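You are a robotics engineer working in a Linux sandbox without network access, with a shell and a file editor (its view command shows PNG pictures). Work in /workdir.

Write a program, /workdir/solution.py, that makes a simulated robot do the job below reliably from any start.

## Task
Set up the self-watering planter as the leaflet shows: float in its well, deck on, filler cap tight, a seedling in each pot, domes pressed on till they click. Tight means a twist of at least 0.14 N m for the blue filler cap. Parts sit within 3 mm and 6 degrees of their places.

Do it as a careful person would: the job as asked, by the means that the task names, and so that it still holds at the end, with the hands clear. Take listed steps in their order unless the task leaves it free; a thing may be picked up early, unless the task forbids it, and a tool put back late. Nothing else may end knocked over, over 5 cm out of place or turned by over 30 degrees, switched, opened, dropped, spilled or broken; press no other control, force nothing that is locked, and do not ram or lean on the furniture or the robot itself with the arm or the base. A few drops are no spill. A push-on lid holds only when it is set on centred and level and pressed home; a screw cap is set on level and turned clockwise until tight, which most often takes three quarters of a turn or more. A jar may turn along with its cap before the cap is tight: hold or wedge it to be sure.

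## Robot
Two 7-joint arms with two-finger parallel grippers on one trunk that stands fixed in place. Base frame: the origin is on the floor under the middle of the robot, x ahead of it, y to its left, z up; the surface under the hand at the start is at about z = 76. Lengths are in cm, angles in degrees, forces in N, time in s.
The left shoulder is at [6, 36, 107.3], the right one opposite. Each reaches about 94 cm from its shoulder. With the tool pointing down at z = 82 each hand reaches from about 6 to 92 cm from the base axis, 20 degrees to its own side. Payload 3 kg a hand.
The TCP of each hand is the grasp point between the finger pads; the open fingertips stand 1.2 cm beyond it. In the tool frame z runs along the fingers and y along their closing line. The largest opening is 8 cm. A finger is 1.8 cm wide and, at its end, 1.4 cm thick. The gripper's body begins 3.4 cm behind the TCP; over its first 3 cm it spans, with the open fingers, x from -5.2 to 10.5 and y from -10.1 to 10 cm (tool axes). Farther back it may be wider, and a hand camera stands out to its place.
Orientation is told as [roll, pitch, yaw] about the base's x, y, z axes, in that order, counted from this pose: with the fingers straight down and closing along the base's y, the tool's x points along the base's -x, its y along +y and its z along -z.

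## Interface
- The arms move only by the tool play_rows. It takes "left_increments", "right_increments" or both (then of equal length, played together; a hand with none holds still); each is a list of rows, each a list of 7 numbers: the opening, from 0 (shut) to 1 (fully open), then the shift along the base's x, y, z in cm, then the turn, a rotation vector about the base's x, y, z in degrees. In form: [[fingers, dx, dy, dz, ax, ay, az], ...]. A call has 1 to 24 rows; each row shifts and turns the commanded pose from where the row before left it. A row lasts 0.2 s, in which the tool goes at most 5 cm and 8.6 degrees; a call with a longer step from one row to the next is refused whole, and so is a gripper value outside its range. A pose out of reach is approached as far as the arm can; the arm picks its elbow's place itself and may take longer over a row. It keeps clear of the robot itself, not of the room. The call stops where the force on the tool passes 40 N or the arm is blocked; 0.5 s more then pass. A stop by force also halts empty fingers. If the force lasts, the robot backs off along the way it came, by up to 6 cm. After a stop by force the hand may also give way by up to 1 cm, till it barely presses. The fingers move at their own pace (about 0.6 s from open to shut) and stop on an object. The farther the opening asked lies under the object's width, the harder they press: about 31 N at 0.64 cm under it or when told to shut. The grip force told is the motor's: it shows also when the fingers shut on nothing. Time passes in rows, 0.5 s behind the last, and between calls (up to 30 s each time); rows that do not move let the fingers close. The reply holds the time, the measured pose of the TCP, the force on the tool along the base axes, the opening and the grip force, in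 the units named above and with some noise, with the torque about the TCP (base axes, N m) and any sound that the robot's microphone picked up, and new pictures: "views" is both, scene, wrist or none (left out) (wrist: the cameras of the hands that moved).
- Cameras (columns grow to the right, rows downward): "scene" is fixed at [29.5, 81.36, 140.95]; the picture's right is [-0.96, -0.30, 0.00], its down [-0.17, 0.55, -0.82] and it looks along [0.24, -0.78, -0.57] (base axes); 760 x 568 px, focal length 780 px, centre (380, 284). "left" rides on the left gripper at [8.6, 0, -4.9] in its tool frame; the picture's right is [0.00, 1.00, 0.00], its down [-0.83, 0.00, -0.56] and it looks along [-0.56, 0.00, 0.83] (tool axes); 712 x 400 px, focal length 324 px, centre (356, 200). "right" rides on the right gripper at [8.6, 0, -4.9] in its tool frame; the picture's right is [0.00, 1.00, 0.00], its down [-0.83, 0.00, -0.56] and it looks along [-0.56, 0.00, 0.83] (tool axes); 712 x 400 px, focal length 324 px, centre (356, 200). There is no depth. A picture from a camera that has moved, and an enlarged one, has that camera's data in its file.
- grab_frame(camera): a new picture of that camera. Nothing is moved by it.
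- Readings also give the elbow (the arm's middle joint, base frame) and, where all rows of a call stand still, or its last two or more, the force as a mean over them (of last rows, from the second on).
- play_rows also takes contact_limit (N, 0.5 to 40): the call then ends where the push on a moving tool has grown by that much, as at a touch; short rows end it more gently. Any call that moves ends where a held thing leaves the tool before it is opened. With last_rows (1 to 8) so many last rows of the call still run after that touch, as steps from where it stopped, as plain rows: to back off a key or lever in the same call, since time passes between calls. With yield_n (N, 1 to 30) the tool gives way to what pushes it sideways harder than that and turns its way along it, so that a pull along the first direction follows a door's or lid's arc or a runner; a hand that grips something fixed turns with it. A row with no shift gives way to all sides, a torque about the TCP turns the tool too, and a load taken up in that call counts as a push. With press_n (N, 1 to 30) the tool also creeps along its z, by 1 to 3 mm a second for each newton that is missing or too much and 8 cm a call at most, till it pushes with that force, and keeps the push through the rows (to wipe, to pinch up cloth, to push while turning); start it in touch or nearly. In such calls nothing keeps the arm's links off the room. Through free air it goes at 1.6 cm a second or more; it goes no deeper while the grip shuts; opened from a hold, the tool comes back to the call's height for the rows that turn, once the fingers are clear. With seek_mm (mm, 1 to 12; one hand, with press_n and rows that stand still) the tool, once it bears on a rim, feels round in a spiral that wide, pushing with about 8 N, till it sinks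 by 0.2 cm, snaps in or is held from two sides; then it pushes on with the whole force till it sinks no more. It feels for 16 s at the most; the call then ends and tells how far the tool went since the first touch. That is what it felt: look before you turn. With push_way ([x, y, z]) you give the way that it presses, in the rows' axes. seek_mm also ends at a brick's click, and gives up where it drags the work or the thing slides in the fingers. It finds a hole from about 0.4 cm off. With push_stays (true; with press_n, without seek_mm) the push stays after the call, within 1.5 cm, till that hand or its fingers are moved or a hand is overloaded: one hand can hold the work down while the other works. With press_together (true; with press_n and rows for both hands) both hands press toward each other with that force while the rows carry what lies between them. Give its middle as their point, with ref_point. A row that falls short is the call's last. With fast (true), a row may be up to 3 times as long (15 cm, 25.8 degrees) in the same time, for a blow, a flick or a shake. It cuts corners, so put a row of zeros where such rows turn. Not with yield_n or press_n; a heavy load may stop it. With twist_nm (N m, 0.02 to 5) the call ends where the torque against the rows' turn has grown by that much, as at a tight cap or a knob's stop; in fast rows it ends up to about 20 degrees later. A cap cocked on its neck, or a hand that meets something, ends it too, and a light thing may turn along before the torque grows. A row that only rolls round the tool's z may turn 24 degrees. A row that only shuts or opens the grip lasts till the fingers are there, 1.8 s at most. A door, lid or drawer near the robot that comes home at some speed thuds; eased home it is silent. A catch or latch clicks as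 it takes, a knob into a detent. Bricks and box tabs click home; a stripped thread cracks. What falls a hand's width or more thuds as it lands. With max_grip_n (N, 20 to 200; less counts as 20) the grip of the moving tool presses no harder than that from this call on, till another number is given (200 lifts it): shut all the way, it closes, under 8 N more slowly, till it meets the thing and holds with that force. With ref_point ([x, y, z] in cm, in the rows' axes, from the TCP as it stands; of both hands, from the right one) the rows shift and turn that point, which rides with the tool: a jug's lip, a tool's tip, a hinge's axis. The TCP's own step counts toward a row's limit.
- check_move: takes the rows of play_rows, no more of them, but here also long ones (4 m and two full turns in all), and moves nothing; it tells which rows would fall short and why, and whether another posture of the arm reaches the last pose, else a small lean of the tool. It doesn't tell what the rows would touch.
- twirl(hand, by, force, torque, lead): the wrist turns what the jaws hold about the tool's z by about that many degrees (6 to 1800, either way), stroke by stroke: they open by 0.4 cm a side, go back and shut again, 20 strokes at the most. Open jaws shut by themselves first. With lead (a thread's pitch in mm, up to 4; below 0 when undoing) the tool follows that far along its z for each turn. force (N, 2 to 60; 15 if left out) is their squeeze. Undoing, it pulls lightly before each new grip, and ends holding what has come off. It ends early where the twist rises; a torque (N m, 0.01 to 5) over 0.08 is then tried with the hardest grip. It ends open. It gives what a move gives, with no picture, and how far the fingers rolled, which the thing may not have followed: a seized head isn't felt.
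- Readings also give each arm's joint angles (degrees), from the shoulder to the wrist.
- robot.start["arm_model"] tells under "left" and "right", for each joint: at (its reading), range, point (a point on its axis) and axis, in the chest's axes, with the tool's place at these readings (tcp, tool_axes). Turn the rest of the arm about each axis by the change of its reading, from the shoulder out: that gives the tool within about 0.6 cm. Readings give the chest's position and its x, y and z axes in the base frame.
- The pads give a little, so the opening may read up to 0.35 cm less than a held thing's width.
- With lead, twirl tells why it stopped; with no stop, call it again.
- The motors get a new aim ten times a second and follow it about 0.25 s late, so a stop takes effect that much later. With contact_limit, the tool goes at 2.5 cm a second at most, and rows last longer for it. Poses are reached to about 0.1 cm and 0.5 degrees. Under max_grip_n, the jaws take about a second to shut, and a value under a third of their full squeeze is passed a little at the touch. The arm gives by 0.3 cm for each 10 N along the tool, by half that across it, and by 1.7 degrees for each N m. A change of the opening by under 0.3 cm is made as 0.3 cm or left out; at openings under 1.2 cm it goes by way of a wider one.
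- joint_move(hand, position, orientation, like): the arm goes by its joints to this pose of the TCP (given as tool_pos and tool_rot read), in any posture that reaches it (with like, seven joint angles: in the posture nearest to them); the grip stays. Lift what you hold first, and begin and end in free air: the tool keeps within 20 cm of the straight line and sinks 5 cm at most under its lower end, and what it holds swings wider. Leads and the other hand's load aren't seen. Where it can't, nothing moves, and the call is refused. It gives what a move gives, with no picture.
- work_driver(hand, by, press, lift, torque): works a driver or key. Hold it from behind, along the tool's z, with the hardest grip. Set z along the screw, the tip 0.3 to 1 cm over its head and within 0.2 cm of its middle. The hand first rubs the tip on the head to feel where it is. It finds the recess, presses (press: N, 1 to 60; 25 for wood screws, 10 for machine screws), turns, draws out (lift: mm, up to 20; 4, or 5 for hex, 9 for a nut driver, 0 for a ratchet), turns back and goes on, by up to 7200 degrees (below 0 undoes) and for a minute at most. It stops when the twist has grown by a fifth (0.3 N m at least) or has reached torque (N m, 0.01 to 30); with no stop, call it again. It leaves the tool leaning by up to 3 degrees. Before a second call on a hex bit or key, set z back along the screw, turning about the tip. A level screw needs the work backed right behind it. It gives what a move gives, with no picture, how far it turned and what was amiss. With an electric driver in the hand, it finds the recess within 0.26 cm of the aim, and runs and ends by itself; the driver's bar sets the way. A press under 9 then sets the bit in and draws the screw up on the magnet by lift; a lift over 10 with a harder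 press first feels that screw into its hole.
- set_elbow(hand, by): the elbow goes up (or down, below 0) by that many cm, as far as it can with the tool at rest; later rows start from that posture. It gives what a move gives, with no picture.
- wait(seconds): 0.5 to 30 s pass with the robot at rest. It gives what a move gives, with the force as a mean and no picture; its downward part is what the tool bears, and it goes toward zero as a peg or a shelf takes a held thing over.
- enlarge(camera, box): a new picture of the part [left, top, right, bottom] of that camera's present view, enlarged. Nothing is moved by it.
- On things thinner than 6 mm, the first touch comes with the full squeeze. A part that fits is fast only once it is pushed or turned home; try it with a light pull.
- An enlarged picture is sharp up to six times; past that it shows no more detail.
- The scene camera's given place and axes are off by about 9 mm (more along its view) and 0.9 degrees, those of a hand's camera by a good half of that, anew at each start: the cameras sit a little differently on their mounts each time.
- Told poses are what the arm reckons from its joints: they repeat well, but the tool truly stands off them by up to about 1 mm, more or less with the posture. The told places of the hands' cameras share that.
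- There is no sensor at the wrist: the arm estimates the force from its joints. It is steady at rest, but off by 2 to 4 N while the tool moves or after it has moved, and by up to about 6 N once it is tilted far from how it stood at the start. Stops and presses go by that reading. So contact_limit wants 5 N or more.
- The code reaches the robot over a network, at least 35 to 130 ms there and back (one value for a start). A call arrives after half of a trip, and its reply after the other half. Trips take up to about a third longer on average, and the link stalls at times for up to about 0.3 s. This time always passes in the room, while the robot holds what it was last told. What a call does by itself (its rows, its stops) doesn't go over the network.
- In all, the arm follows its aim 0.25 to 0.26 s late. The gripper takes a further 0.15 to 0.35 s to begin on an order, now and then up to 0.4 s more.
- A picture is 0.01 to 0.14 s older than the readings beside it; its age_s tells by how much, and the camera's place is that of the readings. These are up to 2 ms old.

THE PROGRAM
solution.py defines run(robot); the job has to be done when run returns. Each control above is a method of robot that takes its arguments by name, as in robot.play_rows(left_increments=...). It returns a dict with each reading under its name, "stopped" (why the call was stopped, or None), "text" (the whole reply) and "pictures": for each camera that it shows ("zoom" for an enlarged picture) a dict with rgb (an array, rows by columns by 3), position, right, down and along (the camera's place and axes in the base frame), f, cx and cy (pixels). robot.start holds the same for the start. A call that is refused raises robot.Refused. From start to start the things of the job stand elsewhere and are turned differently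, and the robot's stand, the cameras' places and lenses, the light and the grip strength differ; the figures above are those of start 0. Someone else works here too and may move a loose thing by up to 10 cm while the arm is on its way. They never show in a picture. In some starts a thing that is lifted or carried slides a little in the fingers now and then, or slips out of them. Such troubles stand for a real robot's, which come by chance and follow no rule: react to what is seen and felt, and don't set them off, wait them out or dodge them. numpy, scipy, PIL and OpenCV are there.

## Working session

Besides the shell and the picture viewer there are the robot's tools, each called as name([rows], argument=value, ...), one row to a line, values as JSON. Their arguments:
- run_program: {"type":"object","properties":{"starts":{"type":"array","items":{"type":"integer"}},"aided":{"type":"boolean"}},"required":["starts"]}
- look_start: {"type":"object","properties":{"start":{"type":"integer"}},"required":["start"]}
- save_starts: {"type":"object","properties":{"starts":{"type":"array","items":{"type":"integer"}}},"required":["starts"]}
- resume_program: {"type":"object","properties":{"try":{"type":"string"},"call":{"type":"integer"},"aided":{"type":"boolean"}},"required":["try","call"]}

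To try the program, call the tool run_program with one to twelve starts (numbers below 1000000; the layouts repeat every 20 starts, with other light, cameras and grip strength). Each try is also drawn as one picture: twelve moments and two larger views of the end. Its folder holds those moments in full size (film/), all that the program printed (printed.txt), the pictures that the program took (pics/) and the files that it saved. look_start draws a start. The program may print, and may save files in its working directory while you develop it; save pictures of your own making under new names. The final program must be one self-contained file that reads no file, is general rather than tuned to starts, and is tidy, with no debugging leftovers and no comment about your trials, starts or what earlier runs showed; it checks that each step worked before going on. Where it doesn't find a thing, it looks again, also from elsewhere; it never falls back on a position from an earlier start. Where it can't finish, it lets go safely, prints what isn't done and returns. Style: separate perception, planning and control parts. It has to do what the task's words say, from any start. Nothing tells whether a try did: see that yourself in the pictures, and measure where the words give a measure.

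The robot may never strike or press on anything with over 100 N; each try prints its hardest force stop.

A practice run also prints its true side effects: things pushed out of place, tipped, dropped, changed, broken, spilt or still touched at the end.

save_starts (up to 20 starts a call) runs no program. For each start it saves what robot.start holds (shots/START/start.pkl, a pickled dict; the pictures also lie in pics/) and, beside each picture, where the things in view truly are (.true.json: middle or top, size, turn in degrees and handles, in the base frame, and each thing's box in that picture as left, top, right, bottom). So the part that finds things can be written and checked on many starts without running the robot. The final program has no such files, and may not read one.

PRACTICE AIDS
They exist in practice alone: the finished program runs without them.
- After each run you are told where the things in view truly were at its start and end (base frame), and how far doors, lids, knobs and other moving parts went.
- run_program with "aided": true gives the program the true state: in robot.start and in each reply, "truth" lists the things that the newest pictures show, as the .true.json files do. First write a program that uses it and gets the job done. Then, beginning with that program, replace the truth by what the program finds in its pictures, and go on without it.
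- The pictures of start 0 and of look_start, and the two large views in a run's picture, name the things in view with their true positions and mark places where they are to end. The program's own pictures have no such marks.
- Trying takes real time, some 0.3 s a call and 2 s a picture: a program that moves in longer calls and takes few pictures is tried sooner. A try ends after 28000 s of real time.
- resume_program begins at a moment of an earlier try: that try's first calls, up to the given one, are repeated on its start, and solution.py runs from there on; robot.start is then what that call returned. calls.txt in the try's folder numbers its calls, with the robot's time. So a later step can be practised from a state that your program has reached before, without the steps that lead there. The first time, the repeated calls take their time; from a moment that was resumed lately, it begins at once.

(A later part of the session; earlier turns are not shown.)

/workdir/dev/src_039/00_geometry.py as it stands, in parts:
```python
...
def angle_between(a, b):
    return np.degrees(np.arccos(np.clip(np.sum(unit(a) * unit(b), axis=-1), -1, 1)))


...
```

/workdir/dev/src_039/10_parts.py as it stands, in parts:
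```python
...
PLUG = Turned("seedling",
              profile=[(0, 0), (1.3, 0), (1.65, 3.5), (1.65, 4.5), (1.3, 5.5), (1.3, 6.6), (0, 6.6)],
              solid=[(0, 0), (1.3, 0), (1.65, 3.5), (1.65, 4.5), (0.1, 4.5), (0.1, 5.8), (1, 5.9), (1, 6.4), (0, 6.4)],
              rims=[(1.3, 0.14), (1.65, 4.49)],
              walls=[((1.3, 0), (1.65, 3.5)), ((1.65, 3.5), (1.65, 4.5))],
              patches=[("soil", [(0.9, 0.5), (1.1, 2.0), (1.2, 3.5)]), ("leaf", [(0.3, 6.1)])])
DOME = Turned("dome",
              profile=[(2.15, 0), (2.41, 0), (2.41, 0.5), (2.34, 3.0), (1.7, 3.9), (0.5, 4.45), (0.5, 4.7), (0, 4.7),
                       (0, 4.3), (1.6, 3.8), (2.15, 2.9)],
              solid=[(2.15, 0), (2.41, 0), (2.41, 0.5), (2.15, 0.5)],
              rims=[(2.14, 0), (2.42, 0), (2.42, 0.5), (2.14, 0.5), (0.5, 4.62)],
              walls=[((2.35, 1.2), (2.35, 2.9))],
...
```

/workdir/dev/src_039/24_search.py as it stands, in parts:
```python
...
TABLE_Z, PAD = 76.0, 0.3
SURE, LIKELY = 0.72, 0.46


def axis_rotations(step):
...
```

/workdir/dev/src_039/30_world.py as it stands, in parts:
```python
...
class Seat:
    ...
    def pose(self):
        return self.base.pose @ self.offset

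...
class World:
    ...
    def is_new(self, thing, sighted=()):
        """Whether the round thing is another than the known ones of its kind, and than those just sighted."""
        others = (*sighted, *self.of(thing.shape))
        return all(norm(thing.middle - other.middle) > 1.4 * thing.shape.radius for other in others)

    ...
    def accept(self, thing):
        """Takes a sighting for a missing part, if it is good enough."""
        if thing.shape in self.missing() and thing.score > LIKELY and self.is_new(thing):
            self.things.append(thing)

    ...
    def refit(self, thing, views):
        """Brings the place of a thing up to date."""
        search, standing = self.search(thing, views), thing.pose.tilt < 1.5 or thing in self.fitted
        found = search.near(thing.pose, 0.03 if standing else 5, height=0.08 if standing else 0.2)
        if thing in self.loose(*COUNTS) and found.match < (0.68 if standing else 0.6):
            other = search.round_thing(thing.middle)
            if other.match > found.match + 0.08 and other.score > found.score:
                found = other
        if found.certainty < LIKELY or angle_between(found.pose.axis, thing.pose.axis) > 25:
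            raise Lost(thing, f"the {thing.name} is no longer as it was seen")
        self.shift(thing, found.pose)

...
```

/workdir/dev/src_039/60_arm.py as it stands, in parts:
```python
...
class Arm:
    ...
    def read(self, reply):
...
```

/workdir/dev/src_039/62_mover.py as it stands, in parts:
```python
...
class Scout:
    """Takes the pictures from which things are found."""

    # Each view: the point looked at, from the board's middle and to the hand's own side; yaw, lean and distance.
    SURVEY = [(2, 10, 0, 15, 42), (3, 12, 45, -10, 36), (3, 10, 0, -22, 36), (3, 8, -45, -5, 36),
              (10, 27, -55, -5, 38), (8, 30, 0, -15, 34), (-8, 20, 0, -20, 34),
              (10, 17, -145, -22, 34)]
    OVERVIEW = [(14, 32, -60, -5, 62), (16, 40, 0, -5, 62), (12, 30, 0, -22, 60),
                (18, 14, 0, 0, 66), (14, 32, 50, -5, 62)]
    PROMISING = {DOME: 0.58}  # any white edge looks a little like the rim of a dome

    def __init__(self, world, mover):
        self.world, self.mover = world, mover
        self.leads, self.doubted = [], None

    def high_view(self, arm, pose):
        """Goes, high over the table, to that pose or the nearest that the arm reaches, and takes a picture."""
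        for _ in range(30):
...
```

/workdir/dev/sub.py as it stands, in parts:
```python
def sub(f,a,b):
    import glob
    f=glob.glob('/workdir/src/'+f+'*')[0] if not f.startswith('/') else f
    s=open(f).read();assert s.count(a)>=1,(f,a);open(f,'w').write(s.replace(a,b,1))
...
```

```bash
cd /workdir && cat src/10_parts.py
```

```text
# ======================================================================================================
# Part models: each in its own frame, z up, with the origin in the middle of its foot
# ======================================================================================================

def circle(radius, z, x=0.0, gap=0.35):
    """Points along a level circle, and its direction at each."""
    a = np.linspace(0, 2 * np.pi, max(10, int(2 * np.pi * radius / gap)), endpoint=False)
    return np.c_[x + radius * np.cos(a), radius * np.sin(a), z + 0 * a], np.c_[-np.sin(a), np.cos(a), 0 * a]


def line(a, b, gap=0.35):
    a, b = np.array(a, float), np.array(b, float)
    n = max(2, int(norm(b - a) / gap))
    return a + ((np.arange(n) + 0.5) / n)[:, None] * (b - a), np.tile(unit(b - a), (n, 1))


def rectangle(x, y, z, gap=0.7):
    corners = [(x, y, z), (-x, y, z), (-x, -y, z), (x, -y, z)]
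    return joined(line(corners[i - 1], corners[i], gap) for i in range(4))


def joined(curves):
    return tuple(np.vstack(part) for part in zip(*curves))


def box_skin(low, high, gap):
    """Points over the faces of a box."""
    points = grid(*(np.linspace(a, b, int(np.ceil((b - a) / gap)) + 1) for a, b in zip(low, high)))
    return points[box_distance(points, low, high) > -1e-3]


class Shape:
    """A box. Other shapes tell their own solid, edges and colours."""

    round = False

    def __init__(self, name, low, high):
        self.name, self.low, self.high = name, np.array(low, float), np.array(high, float)
        self.middle, self.height = (self.low + self.high) / 2, self.high[2]
        self.skin = box_skin(low, high, max(1.0, max(self.high - self.low) / 16))
        self.edges = rectangle(high[0], high[1], high[2])
        self.patches = []

    def distance(self, points):
        """Signed distance to the room that the thing takes up."""
        return box_distance(points, self.low, self.high)

    def opaque(self, points):
        return self.distance(points) < -0.03

    def curves(self, eye):
        return self.edges

    def hides(self, points, eye):
        """Which of the points the thing covers for that eye."""
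        way = eye - points + 1e-9
        a, b = (self.low - points) / way, (self.high - points) / way
        enter, leave = np.minimum(a, b).max(axis=1).clip(0), np.maximum(a, b).min(axis=1).clip(max=1)
        hit = enter < leave
        along = enter[hit, None] + (leave - enter)[hit, None] * np.linspace(0.1, 0.99, 20) ** 1.6
        hit[hit] = self.opaque(points[hit, None] + along[..., None] * way[hit, None]).any(axis=1)
        return hit

    def outline(self, eye):
        """The points and directions of the edges that show from there."""
        points, tangents = self.curves(eye)
        shown = ~self.hides(points, eye)
        return points[shown], tangents[shown]


class Turned(Shape):
    """A body of revolution, given by (radius, height) pairs."""

    round = True
    CELL, MARGIN = 0.025, 4.0

    def __init__(self, name, profile, rims, walls, patches, solid=None):
        self.radius, height = np.max(profile, axis=0)
        super().__init__(name, (-self.radius, -self.radius, 0), (self.radius, self.radius, height))
        inside = self.section(profile)
        self.distances = self.CELL * (ndimage.distance_transform_edt(~inside) - ndimage.distance_transform_edt(inside))
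        self.solid = ndimage.binary_erosion(self.section(solid or profile), iterations=2, border_value=1)
        self.walls = walls
        self.edges = joined(circle(r, z) for r, z in rims)
        self.patches = [(colour, joined(circle(r, z, gap=0.8) for r, z in rings)[0]) for colour, rings in patches]
        steps = [np.linspace(a, b, int(norm(np.subtract(b, a)) / 0.9) + 2) for a, b in zip(profile, profile[1:])]
        self.skin = joined(circle(r, z, gap=0.7) for r, z in np.unique(np.vstack(steps), axis=0) if r > 0)[0]

    def section(self, profile):
        size = np.array([self.height + 2 * self.MARGIN, self.radius + self.MARGIN]) / self.CELL
        corners = np.rint((np.array(profile) + [0, self.MARGIN]) / self.CELL).astype(np.int32)
        return cv2.fillPoly(np.zeros(size.astype(int), np.uint8), [corners], 1) > 0

    def look_up(self, table, points):
        row = np.rint((points[..., 2] + self.MARGIN) / self.CELL).astype(int)
        column = np.rint(np.hypot(points[..., 0], points[..., 1]) / self.CELL).astype(int)
        return table[row.clip(0, table.shape[0] - 1), column.clip(0, table.shape[1] - 1)]

    def distance(self, points):
        return np.maximum(self.look_up(self.distances, points), super().distance(points))

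    def opaque(self, points):
        return self.look_up(self.solid, points)

    def curves(self, eye):
        curves = [self.edges]
        for (r0, z0), (r1, z1) in self.walls:
            grazing = (r0 + (r1 - r0) / (z1 - z0) * (eye[2] - z0)) / max(np.hypot(eye[0], eye[1]), 1e-6)
            if abs(grazing) < 0.97:
                for a in np.arctan2(eye[1], eye[0]) + np.arccos(grazing) * np.array([1, -1]):
                    out = np.array([np.cos(a), np.sin(a), 0])
                    curves.append(line(r0 * out + z0 * EZ, r1 * out + z1 * EZ))
        return joined(curves)


class Cap(Turned):
    """Its top edge is rounded and shows where the sight line grazes it; on the near side, the knurl's end shows."""

    def curves(self, eye):
        core, along = circle(1.42, 1.3, gap=0.25)
        out, normal = np.cross(along, EZ), unit(np.cross(eye - core, along))
        normal *= np.sign(np.sum(normal * (out + EZ), axis=1, keepdims=True))
        near_side = np.sum((eye - core) * out, axis=1, keepdims=True) > 0.2
        return joined([super().curves(eye), (core + np.where(near_side, 0.19 * out - 0.09 * EZ, 0.2 * normal), along)])


class Trough(Shape):
    """An open box with rounded edges, a ledge for the deck along each long wall, and the float's well."""

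    HALF, WALL, HEIGHT, FLOOR, ROUNDING = (13.49, 3.7), 0.47, 5.8, 0.4, 0.16
    LEDGE_Y, LEDGE_Z = 2.8, 5.27
    WELL_X, WELL_OUTER, WELL_INNER, WELL_TOP = 10.4, 1.26, 0.91, 3.41

    def __init__(self):
        (x, y), top = self.HALF, self.HEIGHT
        super().__init__("trough", (-x, -y, 0), (x, y, top))
        ledges = [line((-12.5, at, self.LEDGE_Z), (12.5, at, self.LEDGE_Z), 1.2)
                  for at in (-self.LEDGE_Y, self.LEDGE_Y)]
        well = [circle(r, self.WELL_TOP, self.WELL_X, 0.25) for r in (self.WELL_OUTER, self.WELL_INNER)]
        self.edges = joined(ledges + well)
        self.patches = [("white", grid(span(12, 2), (-3, 0, 3), (top,))),
                        ("not white", rectangle(x + 3.5, y + 4, 2.0, 3.0)[0])]

    def curves(self, eye):
        """A rounded edge shows sharply only where the sight line grazes it."""
        curves, r, top, (x, y) = [self.edges], self.ROUNDING, self.HEIGHT, self.HALF
        for (out, along, half, length), side in itertools.product(((EX, EY, x, y), (EY, EX, y, x)), (1, -1)):
            for inset, z, facing, up in ((r, top - r, 1, 1), (self.WALL - r, top - r, -1, 1), (r, r + 0.07, 1, -1)):
                axis = side * (half - inset) * out + z * EZ
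                normal = unit(np.cross(eye - axis, along))
                normal = normal * np.sign(normal[2] * up)
                if (normal @ out) * side * facing > -0.05:
                    point, reach = axis + r * normal, (length - 0.6) * along
                    curves.append(line(point - reach, point + reach, 0.03 * length + 0.2))
        return joined(curves)

    def opaque(self, points):
        return self.distance(points) < -0.09

    def distance(self, points):
        x, y = np.subtract(self.HALF, self.WALL)
        hollow = np.minimum(box_distance(points, (-x, -y, self.LEDGE_Z), (x, y, 99)),
                            box_distance(points, (-x, -self.LEDGE_Y, self.FLOOR), (x, self.LEDGE_Y, 99)))
        walls = np.maximum(super().distance(points), -hollow)
        out = np.hypot(points[..., 0] - self.WELL_X, points[..., 1])
        well = np.maximum(np.maximum(out - self.WELL_OUTER, self.WELL_INNER - out), points[..., 2] - self.WELL_TOP)
        return np.minimum(walls, np.maximum(well, -points[..., 2]))


class Deck(Shape):
    HALF, THICKNESS = (12.9, 3.1), 0.5
    HOLES_X, HOLE = (-8.8, -2.4, 4.0), 2.1
    NECK_X, NECK_OUTER, NECK_INNER, NECK_TOP = 10.4, 1.28, 0.94, 2.12

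    def __init__(self):
        (x, y), top = self.HALF, self.THICKNESS
        super().__init__("deck", (-x, -y, 0), (x, y, self.NECK_TOP))
        self.skin = np.vstack([box_skin((-x, -y, 0), (x, y, top), 1.3),
                               circle(self.NECK_OUTER, self.NECK_TOP, self.NECK_X)[0]])
        self.neck = joined(circle(r, self.NECK_TOP, self.NECK_X, 0.25) for r in (self.NECK_OUTER, self.NECK_INNER))
        self.edges = joined([rectangle(x, y, top), *(circle(self.HOLE, top, hole) for hole in self.HOLES_X), self.neck])
        face = grid(span(12, 1.5), span(2.6, 1.3), (top,))
        self.patches = [("green", face[self.distance(face) < 0.05]),
                        ("not green", rectangle(x + 1.5, y + 1.5, top, 2.5)[0]),
                        ("not green", joined(circle(0.8, top, hole) for hole in self.HOLES_X)[0])]

    def curves(self, eye):
        """From close by the lower edge counts too. Edge on, the plate is one line, which would match any other."""
        if abs(eye[2] - self.THICKNESS) < 0.08 * abs(eye[1]):
            return self.neck
        return joined([self.edges, rectangle(*self.HALF, 0)]) if norm(eye[1:]) < 11.5 else self.edges

    def distance(self, points):
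        x, y = self.HALF
        plate = box_distance(points, (-x, -y, 0), (x, y, self.THICKNESS))
        holes = np.min([np.hypot(points[..., 0] - hole, points[..., 1]) for hole in self.HOLES_X], axis=0)
        out = np.hypot(points[..., 0] - self.NECK_X, points[..., 1])
        neck = np.maximum(out - self.NECK_OUTER, abs(points[..., 2] - self.NECK_TOP / 2) - self.NECK_TOP / 2)
        return np.maximum(np.minimum(plate, neck), np.maximum(self.HOLE - holes, self.NECK_INNER - out))


class Stand(Shape):
    """The two battens on which the deck lies at first, in the deck's frame."""

    def __init__(self):
        super().__init__("deck's stand", (-6.4, -3.1, -1.2), (6.4, 3.1, 0))

    def distance(self, points):
        return np.maximum(super().distance(points), 5.6 - abs(points[..., 0]))


class Board(Shape):
    HALF, THICKNESS, RIM = (30.0, 10.0), 1.1, 0.22

    def __init__(self):
        (x, y), top = self.HALF, self.THICKNESS
        super().__init__("work board", (-x, -y, 0), (x, y, top))
        self.edges = rectangle(x - self.RIM, y - self.RIM, top)
        inside, around = rectangle(x - 1.2, y - 1.2, top, 3.0)[0], rectangle(x + 1.2, y + 1.2, top, 3.0)[0]
        self.patches = [("grey blue", inside), ("not wood", inside), ("not grey blue", around)]


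class Leaflet(Shape):
    """A sheet that leans back on a prop: its foot along x at -y, its top edge at RIDGE_Y."""

    HALF, HEIGHT, RIDGE_Y = (21.0, 9.65), 26.5, 5.4

    def __init__(self):
        (x, y), top = self.HALF, self.HEIGHT
        super().__init__("leaflet", (-x, -y, 0), (x, y, top))
        corners = [(x, -y, 0), (-x, -y, 0), (-x, self.RIDGE_Y, top), (x, self.RIDGE_Y, top)]
        self.edges = joined(line(corners[i - 1], corners[i], 1.0) for i in range(4))
        across, up = span(19, 3.8), np.linspace(0.04, 0.96, 9)
        face, around = grid(across, up), np.vstack([grid((-23, 23), up), grid(across, (-0.08, 1.08))])
        self.patches = [(colour, np.c_[at[:, 0], (y + self.RIDGE_Y) * at[:, 1] - y, top * at[:, 1]])
                        for colour, at in (("pale", face), ("not pale", around))]

    def distance(self, points):
        y = self.HALF[1]
        face = (points + y * EY) @ unit([0, -self.HEIGHT, y + self.RIDGE_Y])
        return np.maximum(face, super().distance(points))


TROUGH, DECK, STAND, BOARD, LEAFLET = Trough(), Deck(), Stand(), Board(), Leaflet()

FLOAT = Turned("float",
               profile=[(0, 0), (0.85, 0), (0.85, 2.25), (0.19, 2.25), (0.19, 4.67), (0.4, 4.67), (0.4, 5.6), (0, 5.6)],
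               solid=[(0, 0.15), (0.85, 0.15), (0.85, 2.25), (0.19, 2.25), (0.19, 4.7), (0.39, 4.7), (0.39, 5.53),
                      (0, 5.53)],
               rims=[(0.85, 0.15), (0.85, 2.25), (0.39, 4.69), (0.39, 5.53)],
               walls=[((0.85, 0), (0.85, 2.25)), ((0.19, 2.25), (0.19, 4.67)), ((0.4, 4.67), (0.4, 5.6))],
               patches=[("red", [(0.1, 4.8), (0.1, 5.3), (0.01, 4.0)])])
CAP = Cap("filler cap",
          profile=[(0, 1.25), (1.35, 1.25), (1.35, 0), (1.65, 0), (1.65, 1.5), (0, 1.5)],
          solid=[(0, 0.03), (1.6, 0.03), (1.6, 1.3), (1.45, 1.48), (0, 1.48)],
          rims=[(1.62, 0.02), (1.28, 0.02)],
          walls=[((1.65, 0.1), (1.65, 1.2))],
          patches=[("blue", [(0.4, 1.5), (1.2, 1.5)])])
POT = Turned("pot",
             profile=[(0, 0), (1.64, 0), (2.08, 3), (2.35, 3), (2.35, 4), (1.83, 4), (1.42, 0.4), (0, 0.4)],
             rims=[(1.64, 0), (2.35, 3), (2.35, 4), (1.83, 4)],
             walls=[((1.64, 0), (2.08, 3)), ((2.35, 3), (2.35, 4))],
             patches=[("clay", [(2.1, 4), (2.1, 3.3), (1.6, 1.8), (1.3, 0.5)])])
PLUG = Turned("seedling",
              profile=[(0, 0), (1.3, 0), (1.65, 3.5), (1.65, 4.5), (1.3, 5.5), (1.3, 6.6), (0, 6.6)],
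              solid=[(0, 0), (1.3, 0), (1.65, 3.5), (1.65, 4.5), (0.1, 4.5), (0.1, 5.8), (1, 5.9), (1, 6.4), (0, 6.4)],
              rims=[(1.3, 0.14), (1.65, 4.49)],
              walls=[((1.3, 0), (1.65, 3.5)), ((1.65, 3.5), (1.65, 4.5))],
              patches=[("soil", [(0.9, 0.5), (1.1, 2.0), (1.2, 3.5)]), ("leaf", [(0.3, 6.1)])])
DOME = Turned("dome",
              profile=[(2.15, 0), (2.41, 0), (2.41, 0.5), (2.34, 3.0), (1.7, 3.9), (0.5, 4.45), (0.5, 4.7), (0, 4.7),
                       (0, 4.3), (1.6, 3.8), (2.15, 2.9)],
              solid=[(2.15, 0), (2.41, 0), (2.41, 0.5), (2.15, 0.5)],
              rims=[(2.14, 0), (2.42, 0), (2.42, 0.5), (2.14, 0.5), (0.5, 4.62)],
              walls=[((2.35, 1.2), (2.35, 2.9))],
              patches=[("white line", [(2.25, 0.25)]), ("white line", [(0.1, 4.6)])])


class Thing:
    """One thing on the table, where it was last seen, and how well its edges and all of it met the pictures."""

    def __init__(self, shape, pose):
        self.shape, self.pose = shape, pose
        self.match = self.score = 0.0

    @property
    def name(self):
        return self.shape.name

    @property
    def certainty(self):
        """For a thing that was expected here: good edges will do, as shadow and glare upset colours."""
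        return max(self.score, self.match - 0.08)

    @property
    def middle(self):
        return self.pose.to_world(self.shape.middle)

    @property
    def skin(self):
        return self.pose.to_world(self.shape.skin)

    def distance(self, points):
        return self.shape.distance(self.pose.to_local(points))

    def outline(self, eye):
        points, tangents = self.shape.outline(self.pose.to_local(eye))
        return self.pose.to_world(points), tangents @ self.pose.R.T

    def move_to(self, pose):
        """Takes a new pose; a round thing keeps its turn about its axis, which can't be seen."""
        self.pose = Pose(pose.p, self.pose.R).aligned(pose.axis) if self.shape.round else pose

    def hides(self, points, eye):
        return self.shape.hides(self.pose.to_local(points), self.pose.to_local(eye))


class Assembly(Shape):
    """The planter as far as it is built, in the frame of its trough. Only the plainest parts lend it their edges."""

    def __init__(self, things):
        super().__init__("planter", TROUGH.low, TROUGH.high)
        self.parts = [Thing(thing.shape, things[0].pose.inverse() @ thing.pose) for thing in things]
        top = max(self.parts, key=lambda part: part.shape is DECK)
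        self.patches = [(colour, top.pose.to_world(points)) for colour, points in top.shape.patches[:2]]

    def outline(self, eye):
        curves = []
        for part in self.parts:
            if part.shape in (TROUGH, DECK, POT):
                points, tangents = part.outline(eye)
                hidden = np.any([other.hides(points, eye) & (other is not part) for other in self.parts], axis=0)
                curves.append((points[~hidden], tangents[~hidden]))
        return joined(curves)
```

```bash
cd /workdir && cat src/44_planner.py; sed -n 1,45p src/00_geometry.py
```

```text
# ======================================================================================================
# Planning: grasps and places
# ======================================================================================================

APPROACH = 9.0  # the straight way in to a grasp
BY_FEEL = 0.2  # the last of the way down, which need not be clear


class Transfer:
    """A plan: that arm takes that thing with the tool at grip (one of grips, in the thing's frame) to goal."""

    def __init__(self, cost, arm, thing, grips, grip, goal):
        self.cost, self.arm, self.thing, self.grips, self.grip, self.goal = cost, arm, thing, grips, grip, goal


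class Shove:
    """A plan: that arm's shut fingers go from the pose tool by that shift.

    They push the thing ahead of them, or else they bear on it, and it rolls half as far.
    """

    def __init__(self, cost, arm, thing, tool, shift, rolls):
        self.cost, self.arm, self.thing, self.tool, self.shift, self.rolls = cost, arm, thing, tool, shift, rolls


def cheapest(plans):
    return min((plan for plan in plans if np.isfinite(plan.cost)), key=lambda plan: plan.cost, default=None)


class Planner:
    """Judges tool poses against what is known of the table. Costs are infinite for what can't be done."""

    DETOUR = 3.0  # the cost of standing a part up first
    RISKY = 40.0  # plans that cost more are a last resort

    def __init__(self, world, arms):
        self.world, self.arms = world, arms
        self.shunned = []

    def other(self, arm):
        return self.arms[arm is self.arms[0]]

    @contextmanager
    def shunning(self, arm, pose):
        """If trouble comes up meanwhile, later plans keep that arm away from that tool pose."""
        try:
            yield
        except Trouble:
            self.shunned.append((arm, pose))
            raise

    def crowding(self, points, wanted, things):
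        """The cost of sets of points (n, m, 3) coming nearer than wanted to the table or to those things."""
        def cost(gap):
            return np.where(gap < 0.3 * wanted, 1e3, (2 - gap / wanted).clip(0) ** 2)

        total = cost(points[..., 2].min(axis=1) - TABLE_Z)
        low, high = points.min(axis=1) - 2 * wanted, points.max(axis=1) + 2 * wanted
        for thing in things:
            skin = thing.skin
            near = np.all((low < skin.max(axis=0)) & (high > skin.min(axis=0)), axis=1)
            if near.any():
                total[near] += cost(thing.distance(points[near]).min(axis=1))
        return total

    def judge(self, arm, poses, opening, ignore=(), under_way=False, caution=1.0):
        """The cost of the arm's being at each of the poses. Under way its load counts too; caution widens the gaps."""
        p, R = np.array([pose.p for pose in poses]), np.array([pose.R for pose in poses])
        costs = np.full(len(poses), np.inf)
        index = np.flatnonzero((R[:, 2, 2] < -0.4) & (abs(R[:, 2, 1]) < (0.9 if under_way else 0.6)))
        if not len(index):
            return costs
        q, room = arm.kinematics.solve(p[index], R[index])
        index, q, room = index[room > 3], q[room > 3], room[room > 3]
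        if not len(index):
            return costs
        p, R = p[index], R[index]
        things = [thing for thing in self.world.things if thing not in ignore and thing is not arm.load]
        groups = [(points, min(wanted * caution, 1.5)) for points, wanted in hand_points(opening)]
        if under_way and arm.load:
            groups.append((arm.hold.to_world(arm.load.shape.skin), 1.0))
        cost = (20 - room).clip(0) / 8
        for points, wanted in groups:
            points = np.float32(points @ R.transpose(0, 2, 1) + p[:, None])
            cost += self.crowding(points, wanted, things) + self.intrusion(self.world.clutter.distance(points))
        balls = arm.kinematics.balls(q)
        gaps = np.min([balls[..., 2] - TABLE_Z, *(thing.distance(balls) for thing in things)], axis=0) - BALL_RADII
        cost += np.where(gaps.min(axis=1) < 1.0, 1e3, 2 * (4 - gaps.min(axis=1)).clip(0))
        cost += self.intrusion(self.world.clutter.distance(balls) - BALL_RADII - 1)
        apart = norm(arm.kinematics.bulk(q)[:, :, None] - self.other(arm).bulk_at_home)
        cost += np.interp((apart - BULK_RADII - BULK_RADII[:, None]).min(axis=(1, 2)), (1, 1.5, 8), (1e3, 12, 0))
        costs[index] = np.where(cost < 1e3, cost, np.inf)
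        return costs

    @staticmethod
    def intrusion(gaps):
        """The cost of coming near the clutter. It stays finite, as the clutter's outline is only a bound."""
        nearest = np.interp(gaps.min(axis=1), (-6, -1.5, 0, 1.5, 3, 4.5), (30, 14, 8, 3, 0.7, 0))
        return nearest + 4 * (1.5 - gaps).clip(0, 4).mean(axis=1)

    @staticmethod
    def awkwardness(arm, poses):
        """A slight cost for leaning the tool, turning it far, and reaching across to the other side."""
        c = arm.kinematics.coordinates(np.array([pose.p for pose in poses]), np.array([pose.R for pose in poses]))
        return (norm(c[:, 3:6]) / 22) ** 2 + (c[:, 6] / 110) ** 2 + 0.06 * (8 - SIDE[arm.hand] * c[:, 1]).clip(0)

    def stances(self, arm, poses, opening, ignore=()):
        costs = self.judge(arm, poses, opening, ignore) + self.awkwardness(arm, poses)
        for i, (who, bad) in itertools.product(np.flatnonzero(np.isfinite(costs)), self.shunned):
            if who is arm and norm(poses[i].p - bad.p) < 2:
                costs[i] += max(40 - poses[i].off(bad)[1], 0) / 2
        return costs

    def approaches(self, arm, poses, opening):
        """The cost of the worst pose on the straight way in to each of the poses."""
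        backs = np.linspace(0, APPROACH, 4)[1:]
        costs = self.judge(arm, [pose.along(-back) for back in backs for pose in poses], opening)
        return costs.reshape(len(backs), -1).max(axis=0)

    def transfers(self, arm, thing, goals, grips):
        """The best ways for that arm to bring the thing to one of the goals."""
        starts = spins(thing.pose, thing.shape)
        tools = [start @ grip for grip in grips.poses for start in starts]
        picks = self.stances(arm, tools, grips.opening)
        close = np.flatnonzero(np.isfinite(picks))
        if len(close):
            picks[close] = (picks[close] + self.approaches(arm, [tools[i] for i in close], grips.opening)) * 0.6
        picks = picks.reshape(len(grips.poses), -1) + np.array(grips.costs)[:, None]
        usable = np.flatnonzero(np.isfinite(picks.min(axis=1)))
        if not len(usable) or not goals:
            return []
        step = 15 if len(goals) == 1 else 30
        ends = [end for goal in goals for end in spins(goal, thing.shape, 180 if goal.tilt > 8 else step)]
        puts = self.stances(arm, [end @ grips.poses[i] for i in usable for end in ends], grips.release, [thing])
        plans = []
        for i, put in zip(usable, puts.reshape(len(usable), -1) + [3 * (end.tilt > 8) for end in ends]):
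            for j in np.argsort(picks[i])[:3]:
                grip = thing.pose.inverse() @ starts[j] @ grips.poses[i]
                plans.append(Transfer(picks[i, j] + put.min(), arm, thing, grips, grip, ends[put.argmin()]))
        return plans

    def best_transfer(self, things, goals_of, spare=False):
        return cheapest(plan for thing in things for goals in [goals_of(thing)] for arm in self.arms
                        for grips in (SPARE_GRIPS[thing.shape] if spare else [GRIPS[thing.shape]])
                        for plan in self.transfers(arm, thing, goals, grips))

    def detour(self, things, direct):
        """A plan that leaves one of the round things better placed, if the direct plan is poor or there is none."""
        if direct:
            plan = direct.thing.pose.tilt > 45 and self.best_transfer(things, self.standing_rests)
            return plan if plan and plan.cost + self.DETOUR < direct.cost else None
        risky = []
        for plan in filter(None, self.ways_out(things)):
            if plan.cost < self.RISKY:
                return plan
            risky.append(plan)
        return cheapest(risky)

    def ways_out(self, things):
        """The best plan of each kind, or None, for things that lie badly; the most helpful kinds come first."""
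        upturned = [thing for thing in things if thing.pose.tilt > 120]
        neighbours = [other for other in self.world.loose(*COUNTS)
                      if other not in things and min(other.distance(thing.middle) for thing in things) < 6]
        for some, goals_of in ((things, self.standing_rests),
                               (things, self.lying_rests),
                               (upturned, lambda thing: self.rests(thing, TOPPLING[thing.shape])),
                               (upturned, lambda thing: self.rests(thing, round(thing.pose.tilt))),
                               (neighbours, self.standing_rests),
                               (neighbours, self.lying_rests)):
            yield self.best_transfer(some, goals_of)
            yield self.best_transfer(some, goals_of, spare=True)
        yield cheapest(plan for thing in things for plan in self.shoves(thing))

    def shoves(self, thing):
        """Plans to push the thing to where it has more room, or to roll it a little way there."""
        lying, ground = abs(thing.pose.tilt - 90) < 30, self.world.ground(thing)
        for way in range(0, 360, 90 if lying else 30):
            ahead = turn((bearing(thing.pose.axis) + way) * EZ)[:, 0]
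            behind = thing.middle + (((thing.skin - thing.middle) @ ahead).min() - 2.2) * ahead
            behind[2] = max(ground.under(behind + circle(1.2, 0)[0]).max() + 0.3, thing.middle[2] - 0.7)
            if behind[2] < thing.middle[2] + 0.3:
                yield from self.strokes(thing, behind, np.outer((0, *range(3, 13)), ahead), rolls=False)
            if lying and way % 180:
                above = thing.middle + (thing.shape.radius + 0.1) * EZ - 0.4 * ahead
                yield from self.strokes(thing, above, np.outer((0, 3.4), ahead), rolls=True)

    def strokes(self, thing, tip, shifts, rolls):
        """Plans that start the shut fingertips at tip and move them by one of the shifts, which lie in a row."""
        gains = self.gains(thing, shifts / 2 if rolls else shifts)
        rotations = [turn(lean) @ tool_rotation(yaw)
                     for *lean, yaw in grid(span(30, 15), span(30, 15), (0,), range(0, 360, 15))]
        tools = [Pose(tip + abs(R[2, :2]) @ TIP.max(axis=0)[:2] * EZ, R).along(-1.2) for R in rotations]
        for arm in self.arms if gains.max() > 0.1 else ():
            costs = self.stances(arm, tools, 0, [thing] * rolls)
            for i in np.argsort(costs)[:min(np.isfinite(costs).sum(), 16)]:
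                along = np.maximum.accumulate(self.judge(arm, list(map(tools[i].shifted, shifts)), 0, [thing]))
                along = np.where((gains > 0.1) & (along < self.RISKY / 2), along - 8 * gains, np.inf)
                cost = costs[i] + along.min() + self.approaches(arm, [tools[i]], 0)[0]
                yield Shove(cost, arm, thing, tools[i], shifts[along.argmin()], rolls)

    def gains(self, thing, shifts):
        """How much room for a hand the thing gains by each of a row of shifts, as far as its way is free."""
        swept = thing.skin + 0.3 * EZ + shifts[:, None]
        gaps = np.minimum(self.room(swept, thing), self.world.one(BOARD).distance(swept) + 0.5).min(axis=1)
        room = self.room(thing.middle + circle(7, 2, gap=2)[0] + shifts[:, None], thing).clip(max=8).mean(axis=1)
        free = np.logical_and.accumulate(gaps > min(gaps[0], 0.1) - 0.1)
        return np.where(free, room - room[0] - 0.02 * norm(shifts), -np.inf)

    def room(self, points, thing):
        """How far the points are from all but that thing and the board."""
        return np.min([other.distance(points) for other in (self.world.clutter, *self.world.others(thing))], axis=0)

    def endings(self, arm, goals):
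        """The poses, out of the goals, in which the arm can set down what it holds; the best come first."""
        if not goals:
            return []
        ends = [end for goal in goals for end in spins(goal, arm.load.shape)]
        tools = [end @ arm.hold.inverse() for end in ends]
        costs = self.stances(arm, [tool.shifted(BY_FEEL * EZ) for tool in tools], arm.grips.release)
        costs += [tool.off(arm.pose)[1] / 300 + 3 * (end.tilt > 8) for tool, end in zip(tools, ends)]
        return [ends[i] for i in np.argsort(costs) if np.isfinite(costs[i])]

    def free_spots(self, thing, count):
        """Places on the bare table or board, with room around them, not far from the thing."""
        world, ground = self.world, self.world.ground()
        xy = grid(span(24, 2), span(36, 2)) + world.one(BOARD).middle[:2] - [12, 0]
        around = np.c_[xy, ground.under(xy)][:, None] + np.vstack([circle(r, 0, gap=2)[0] for r in (2, 4.5)])
        level = np.all(abs(ground.under(around) - around[..., 2]) < 0.2, axis=1)
        bare = np.all(world.clutter.is_open(around) | (world.one(BOARD).distance(around) < 0.2), axis=1)
        room, away = self.room(np.c_[xy, ground.under(xy) + 2.5], thing), norm(xy - thing.middle[:2])
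        merit = room.clip(max=9) - 0.06 * away - 0.15 * abs(xy[:, 0] - 54)
        merit[~(level & bare & (room > 4) & (away > 3))] = -np.inf
        spots = []
        while len(spots) < count and np.isfinite(merit.max()):
            spots.append(xy[merit.argmax()])
            merit[norm(xy - spots[-1]) < 9] = -np.inf
        return np.reshape(spots, (-1, 2))

    def rests(self, thing, tilt, ways=range(0, 360, 45)):
        """Poses in which to leave the thing on a free spot, with its top tilted by that much in one of those ways."""
        ground, spots = self.world.ground(), self.free_spots(thing, 3)
        rotations = [tilted(tilt, way) for way in (ways if tilt % 180 else (0,))]
        return [Pose(p, R) for R in rotations if len(spots) for p in ground.rest(thing.shape, R, spots)]

    def standing_rests(self, thing):
        return self.rests(thing, 0) + self.rests(thing, RIGHTING[thing.shape])

    def lying_rests(self, thing):
        return self.rests(thing, LYING[thing.shape], (130, 180, 230))

    def firm_places(self, trough):
        """Poses near the trough's own in which it stands level and wholly on the board; the nearest come first."""
        board, others, found = self.world.one(BOARD), self.world.others(trough), []
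        base, outside = rectangle(13.0, 3.0, 0, 3.0)[0], rectangle(13.5, 3.7, 2.5, 1.0)[0]
        places = grid(span(12, 1), span(12, 1), (0,)) + trough.pose.at_height(board.pose.p[2] + BOARD.THICKNESS).p
        for yaw in span(90, 5):
            R = turn((trough.pose.yaw + yaw) * EZ)
            fits = np.all(board.distance(places[:, None] + base @ R.T - 0.5 * EZ) < 0, axis=1)
            points = places[fits, None] + outside @ R.T
            room = np.min([other.distance(points).min(axis=1, initial=9) for other in others], axis=0)
            found += [(norm(p - trough.pose.p) + abs(yaw) / 8 + 3 * max(2.5 - gap, 0), Pose(p, R))
                      for p, gap in zip(places[fits], room) if gap > 0.8]
        return [pose for _, pose in sorted(found, key=lambda entry: entry[0])]

    def viewpoints(self, arm, point, distance, used=()):
        """Tool poses from which the hand's camera sees that point, unlike the used ones; the best come first."""
        poses = [arm.aimed(point, yaw, lean, distance) for yaw in span(120, 20) for lean in (-22, -10, 2, 14)]
        costs = self.judge(arm, poses, arm.opening, under_way=True, caution=5) + self.awkwardness(arm, poses)
        around, things = point + grid((-1.5, 1.5), (-1.5, 1.5), (1.0,)), self.world.others(arm.load)
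        things = [thing for thing in things if thing.distance(point) > 1]
        for i in np.flatnonzero(np.isfinite(costs)):
            eye = (poses[i] @ arm.eye).p
            costs[i] += 6 * np.any([np.zeros(4), *(thing.hides(around, eye) for thing in things)], axis=0).mean()
            costs[i] += sum(max(35 - angle_between(eye - point, view.eye.p - point), 0) / 5 for view in used)
        return [poses[i] for i in np.argsort(costs) if np.isfinite(costs[i])]


"""Set up the self-watering planter: float, deck, filler cap, pots, seedlings, domes.

Parts of this file, in order: geometry, part models, perception, planning, control, the job.
Lengths are in cm, angles in degrees, forces in N, all in the robot's base frame unless said otherwise.
"""
import itertools
import re
from contextlib import contextmanager
from functools import partial

import cv2
import numpy as np
from scipy import ndimage
from scipy.linalg import block_diag
from scipy.spatial.transform import Rotation

# ======================================================================================================
# Geometry
# ======================================================================================================

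EX, EY, EZ = np.eye(3)
TOOL_DOWN = np.diag([-1.0, 1.0, -1.0])
HANDS = ("left", "right")
SIDE = {"left": 1, "right": -1}


def norm(v, axis=-1):
    return np.linalg.norm(v, axis=axis)


def unit(v):
    v = np.asarray(v, float)
    return v / np.maximum(norm(v), 1e-9)[..., None]


def wrap(angle):
    return (angle + 180.0) % 360.0 - 180.0


def turn(vector):
    """Rotation matrix (or matrices) of a rotation vector in degrees."""
    return Rotation.from_rotvec(np.array(vector, float), degrees=True).as_matrix()


def turn_vector(matrix):
```

```bash
cd /workdir && cat > /tmp/e.py <<'EOF'
exec(open('/workdir/dev/sub.py').read())
sub('24', "SURE, LIKELY = 0.72, 0.46\n", "SURE, LIKELY = 0.72, 0.46\nFAINT = {PLUG: 0.4}  # less will do for a seedling, whose dark soil shows poorly against its shadow\n")
sub('30', "thing.score > LIKELY and self.is_new(thing):", "thing.score > FAINT.get(thing.shape, LIKELY) and self.is_new(thing):")
sub('30', "if found.certainty < LIKELY or angle_between(found.pose.axis, thing.pose.axis) > 25:", "if found.certainty < FAINT.get(thing.shape, LIKELY) or angle_between(found.pose.axis, thing.pose.axis) > 25:")
sub('62', "PROMISING = {DOME: 0.58}", "PROMISING = {**FAINT, DOME: 0.58}")
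EOF
python /tmp/e.py; grep -n "class Trouble" -A 14 src/*.py; sed -n 45,160p src/00_geometry.py
```

```text
src/00_geometry.py:143:class Trouble(Exception):
src/00_geometry.py-144-    """A step went wrong in a way that a new look and a new try may mend."""
src/00_geometry.py-145-
src/00_geometry.py-146-
src/00_geometry.py-147-class Lost(Trouble):
src/00_geometry.py-148-    """A thing isn't where it was thought to be."""
src/00_geometry.py-149-
src/00_geometry.py-150-    def __init__(self, thing, message):
src/00_geometry.py-151-        super().__init__(message)
src/00_geometry.py-152-        self.thing = thing
src/00_geometry.py-153-
src/00_geometry.py-154-
def turn_vector(matrix):
    return Rotation.from_matrix(matrix).as_rotvec(degrees=True)


def angle_between(a, b):
    return np.degrees(np.arccos(np.clip(np.sum(unit(a) * unit(b), axis=-1), -1, 1)))


def bearing(v):
    """The way that a vector points, seen from above."""
    return np.degrees(np.arctan2(v[..., 1], v[..., 0]))


def swing(a, b):
    """The shortest rotation vector that takes direction a to direction b."""
    axis = np.cross(a, b) + 1e-9 * EX
    return unit(axis) * angle_between(a, b)[..., None]


def tilted(tilt, way):
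    """The rotation that tilts z by that much toward that bearing."""
    return turn(way * EZ) @ turn(tilt * EY)


def tool_rotation(yaw, lean=0.0):
    """Tool pointing down, turned by yaw; a positive lean lowers the camera's side."""
    return turn(yaw * EZ) @ turn(-lean * EY) @ TOOL_DOWN


def grid(*axes):
    return np.stack(np.meshgrid(*axes, indexing="ij"), axis=-1).reshape(-1, len(axes)).astype(float)


def span(half, step):
    """Evenly spaced values around zero."""
    n = int(round(half / step))
    return np.arange(-n, n + 1) * step


def box_distance(points, low, high):
    d = np.maximum(np.asarray(low, np.float32) - points, points - np.asarray(high, np.float32))
    return norm(np.maximum(d, 0)) + np.minimum(d.max(axis=-1), 0)


class Pose:
    """A place p and a rotation R, whose columns are the frame's axes."""

    def __init__(self, p=(0, 0, 0), R=None):
        self.p = np.array(p, float)
        self.R = np.eye(3) if R is None else np.array(R, float)

    def __matmul__(self, other):
        return Pose(self.p + self.R @ other.p, self.R @ other.R)

    def inverse(self):
        return Pose(-self.R.T @ self.p, self.R.T)

    def rigid(self):
        """Rid of rounding errors, which would grow where poses are worked out of one another again and again."""
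        return Pose(self.p, turn(turn_vector(self.R)))

    def to_world(self, points):
        return np.asarray(points) @ self.R.T + self.p

    def to_local(self, points):
        return (np.asarray(points) - self.p) @ self.R

    def shifted(self, by):
        return Pose(self.p + by, self.R)

    def along(self, distance):
        """Shifted along its own z."""
        return self.shifted(distance * self.axis)

    def aligned(self, axis):
        """Turned the shortest way till its z has that direction."""
        return Pose(self.p, turn(swing(self.axis, axis)) @ self.R)

    def off(self, other):
        """The distance and the angle to another pose."""
        return norm(self.p - other.p), norm(turn_vector(self.R @ other.R.T))

    def at_height(self, z):
        return Pose([self.p[0], self.p[1], z], self.R)

    @property
    def axis(self):
        return self.R[:, 2]

    @property
    def tilt(self):
        return float(angle_between(self.axis, EZ))

    @property
    def yaw(self):
        return bearing(self.R[:, 0])


class Trouble(Exception):
    """A step went wrong in a way that a new look and a new try may mend."""


class Lost(Trouble):
    """A thing isn't where it was thought to be."""

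    def __init__(self, thing, message):
        super().__init__(message)
        self.thing = thing
```

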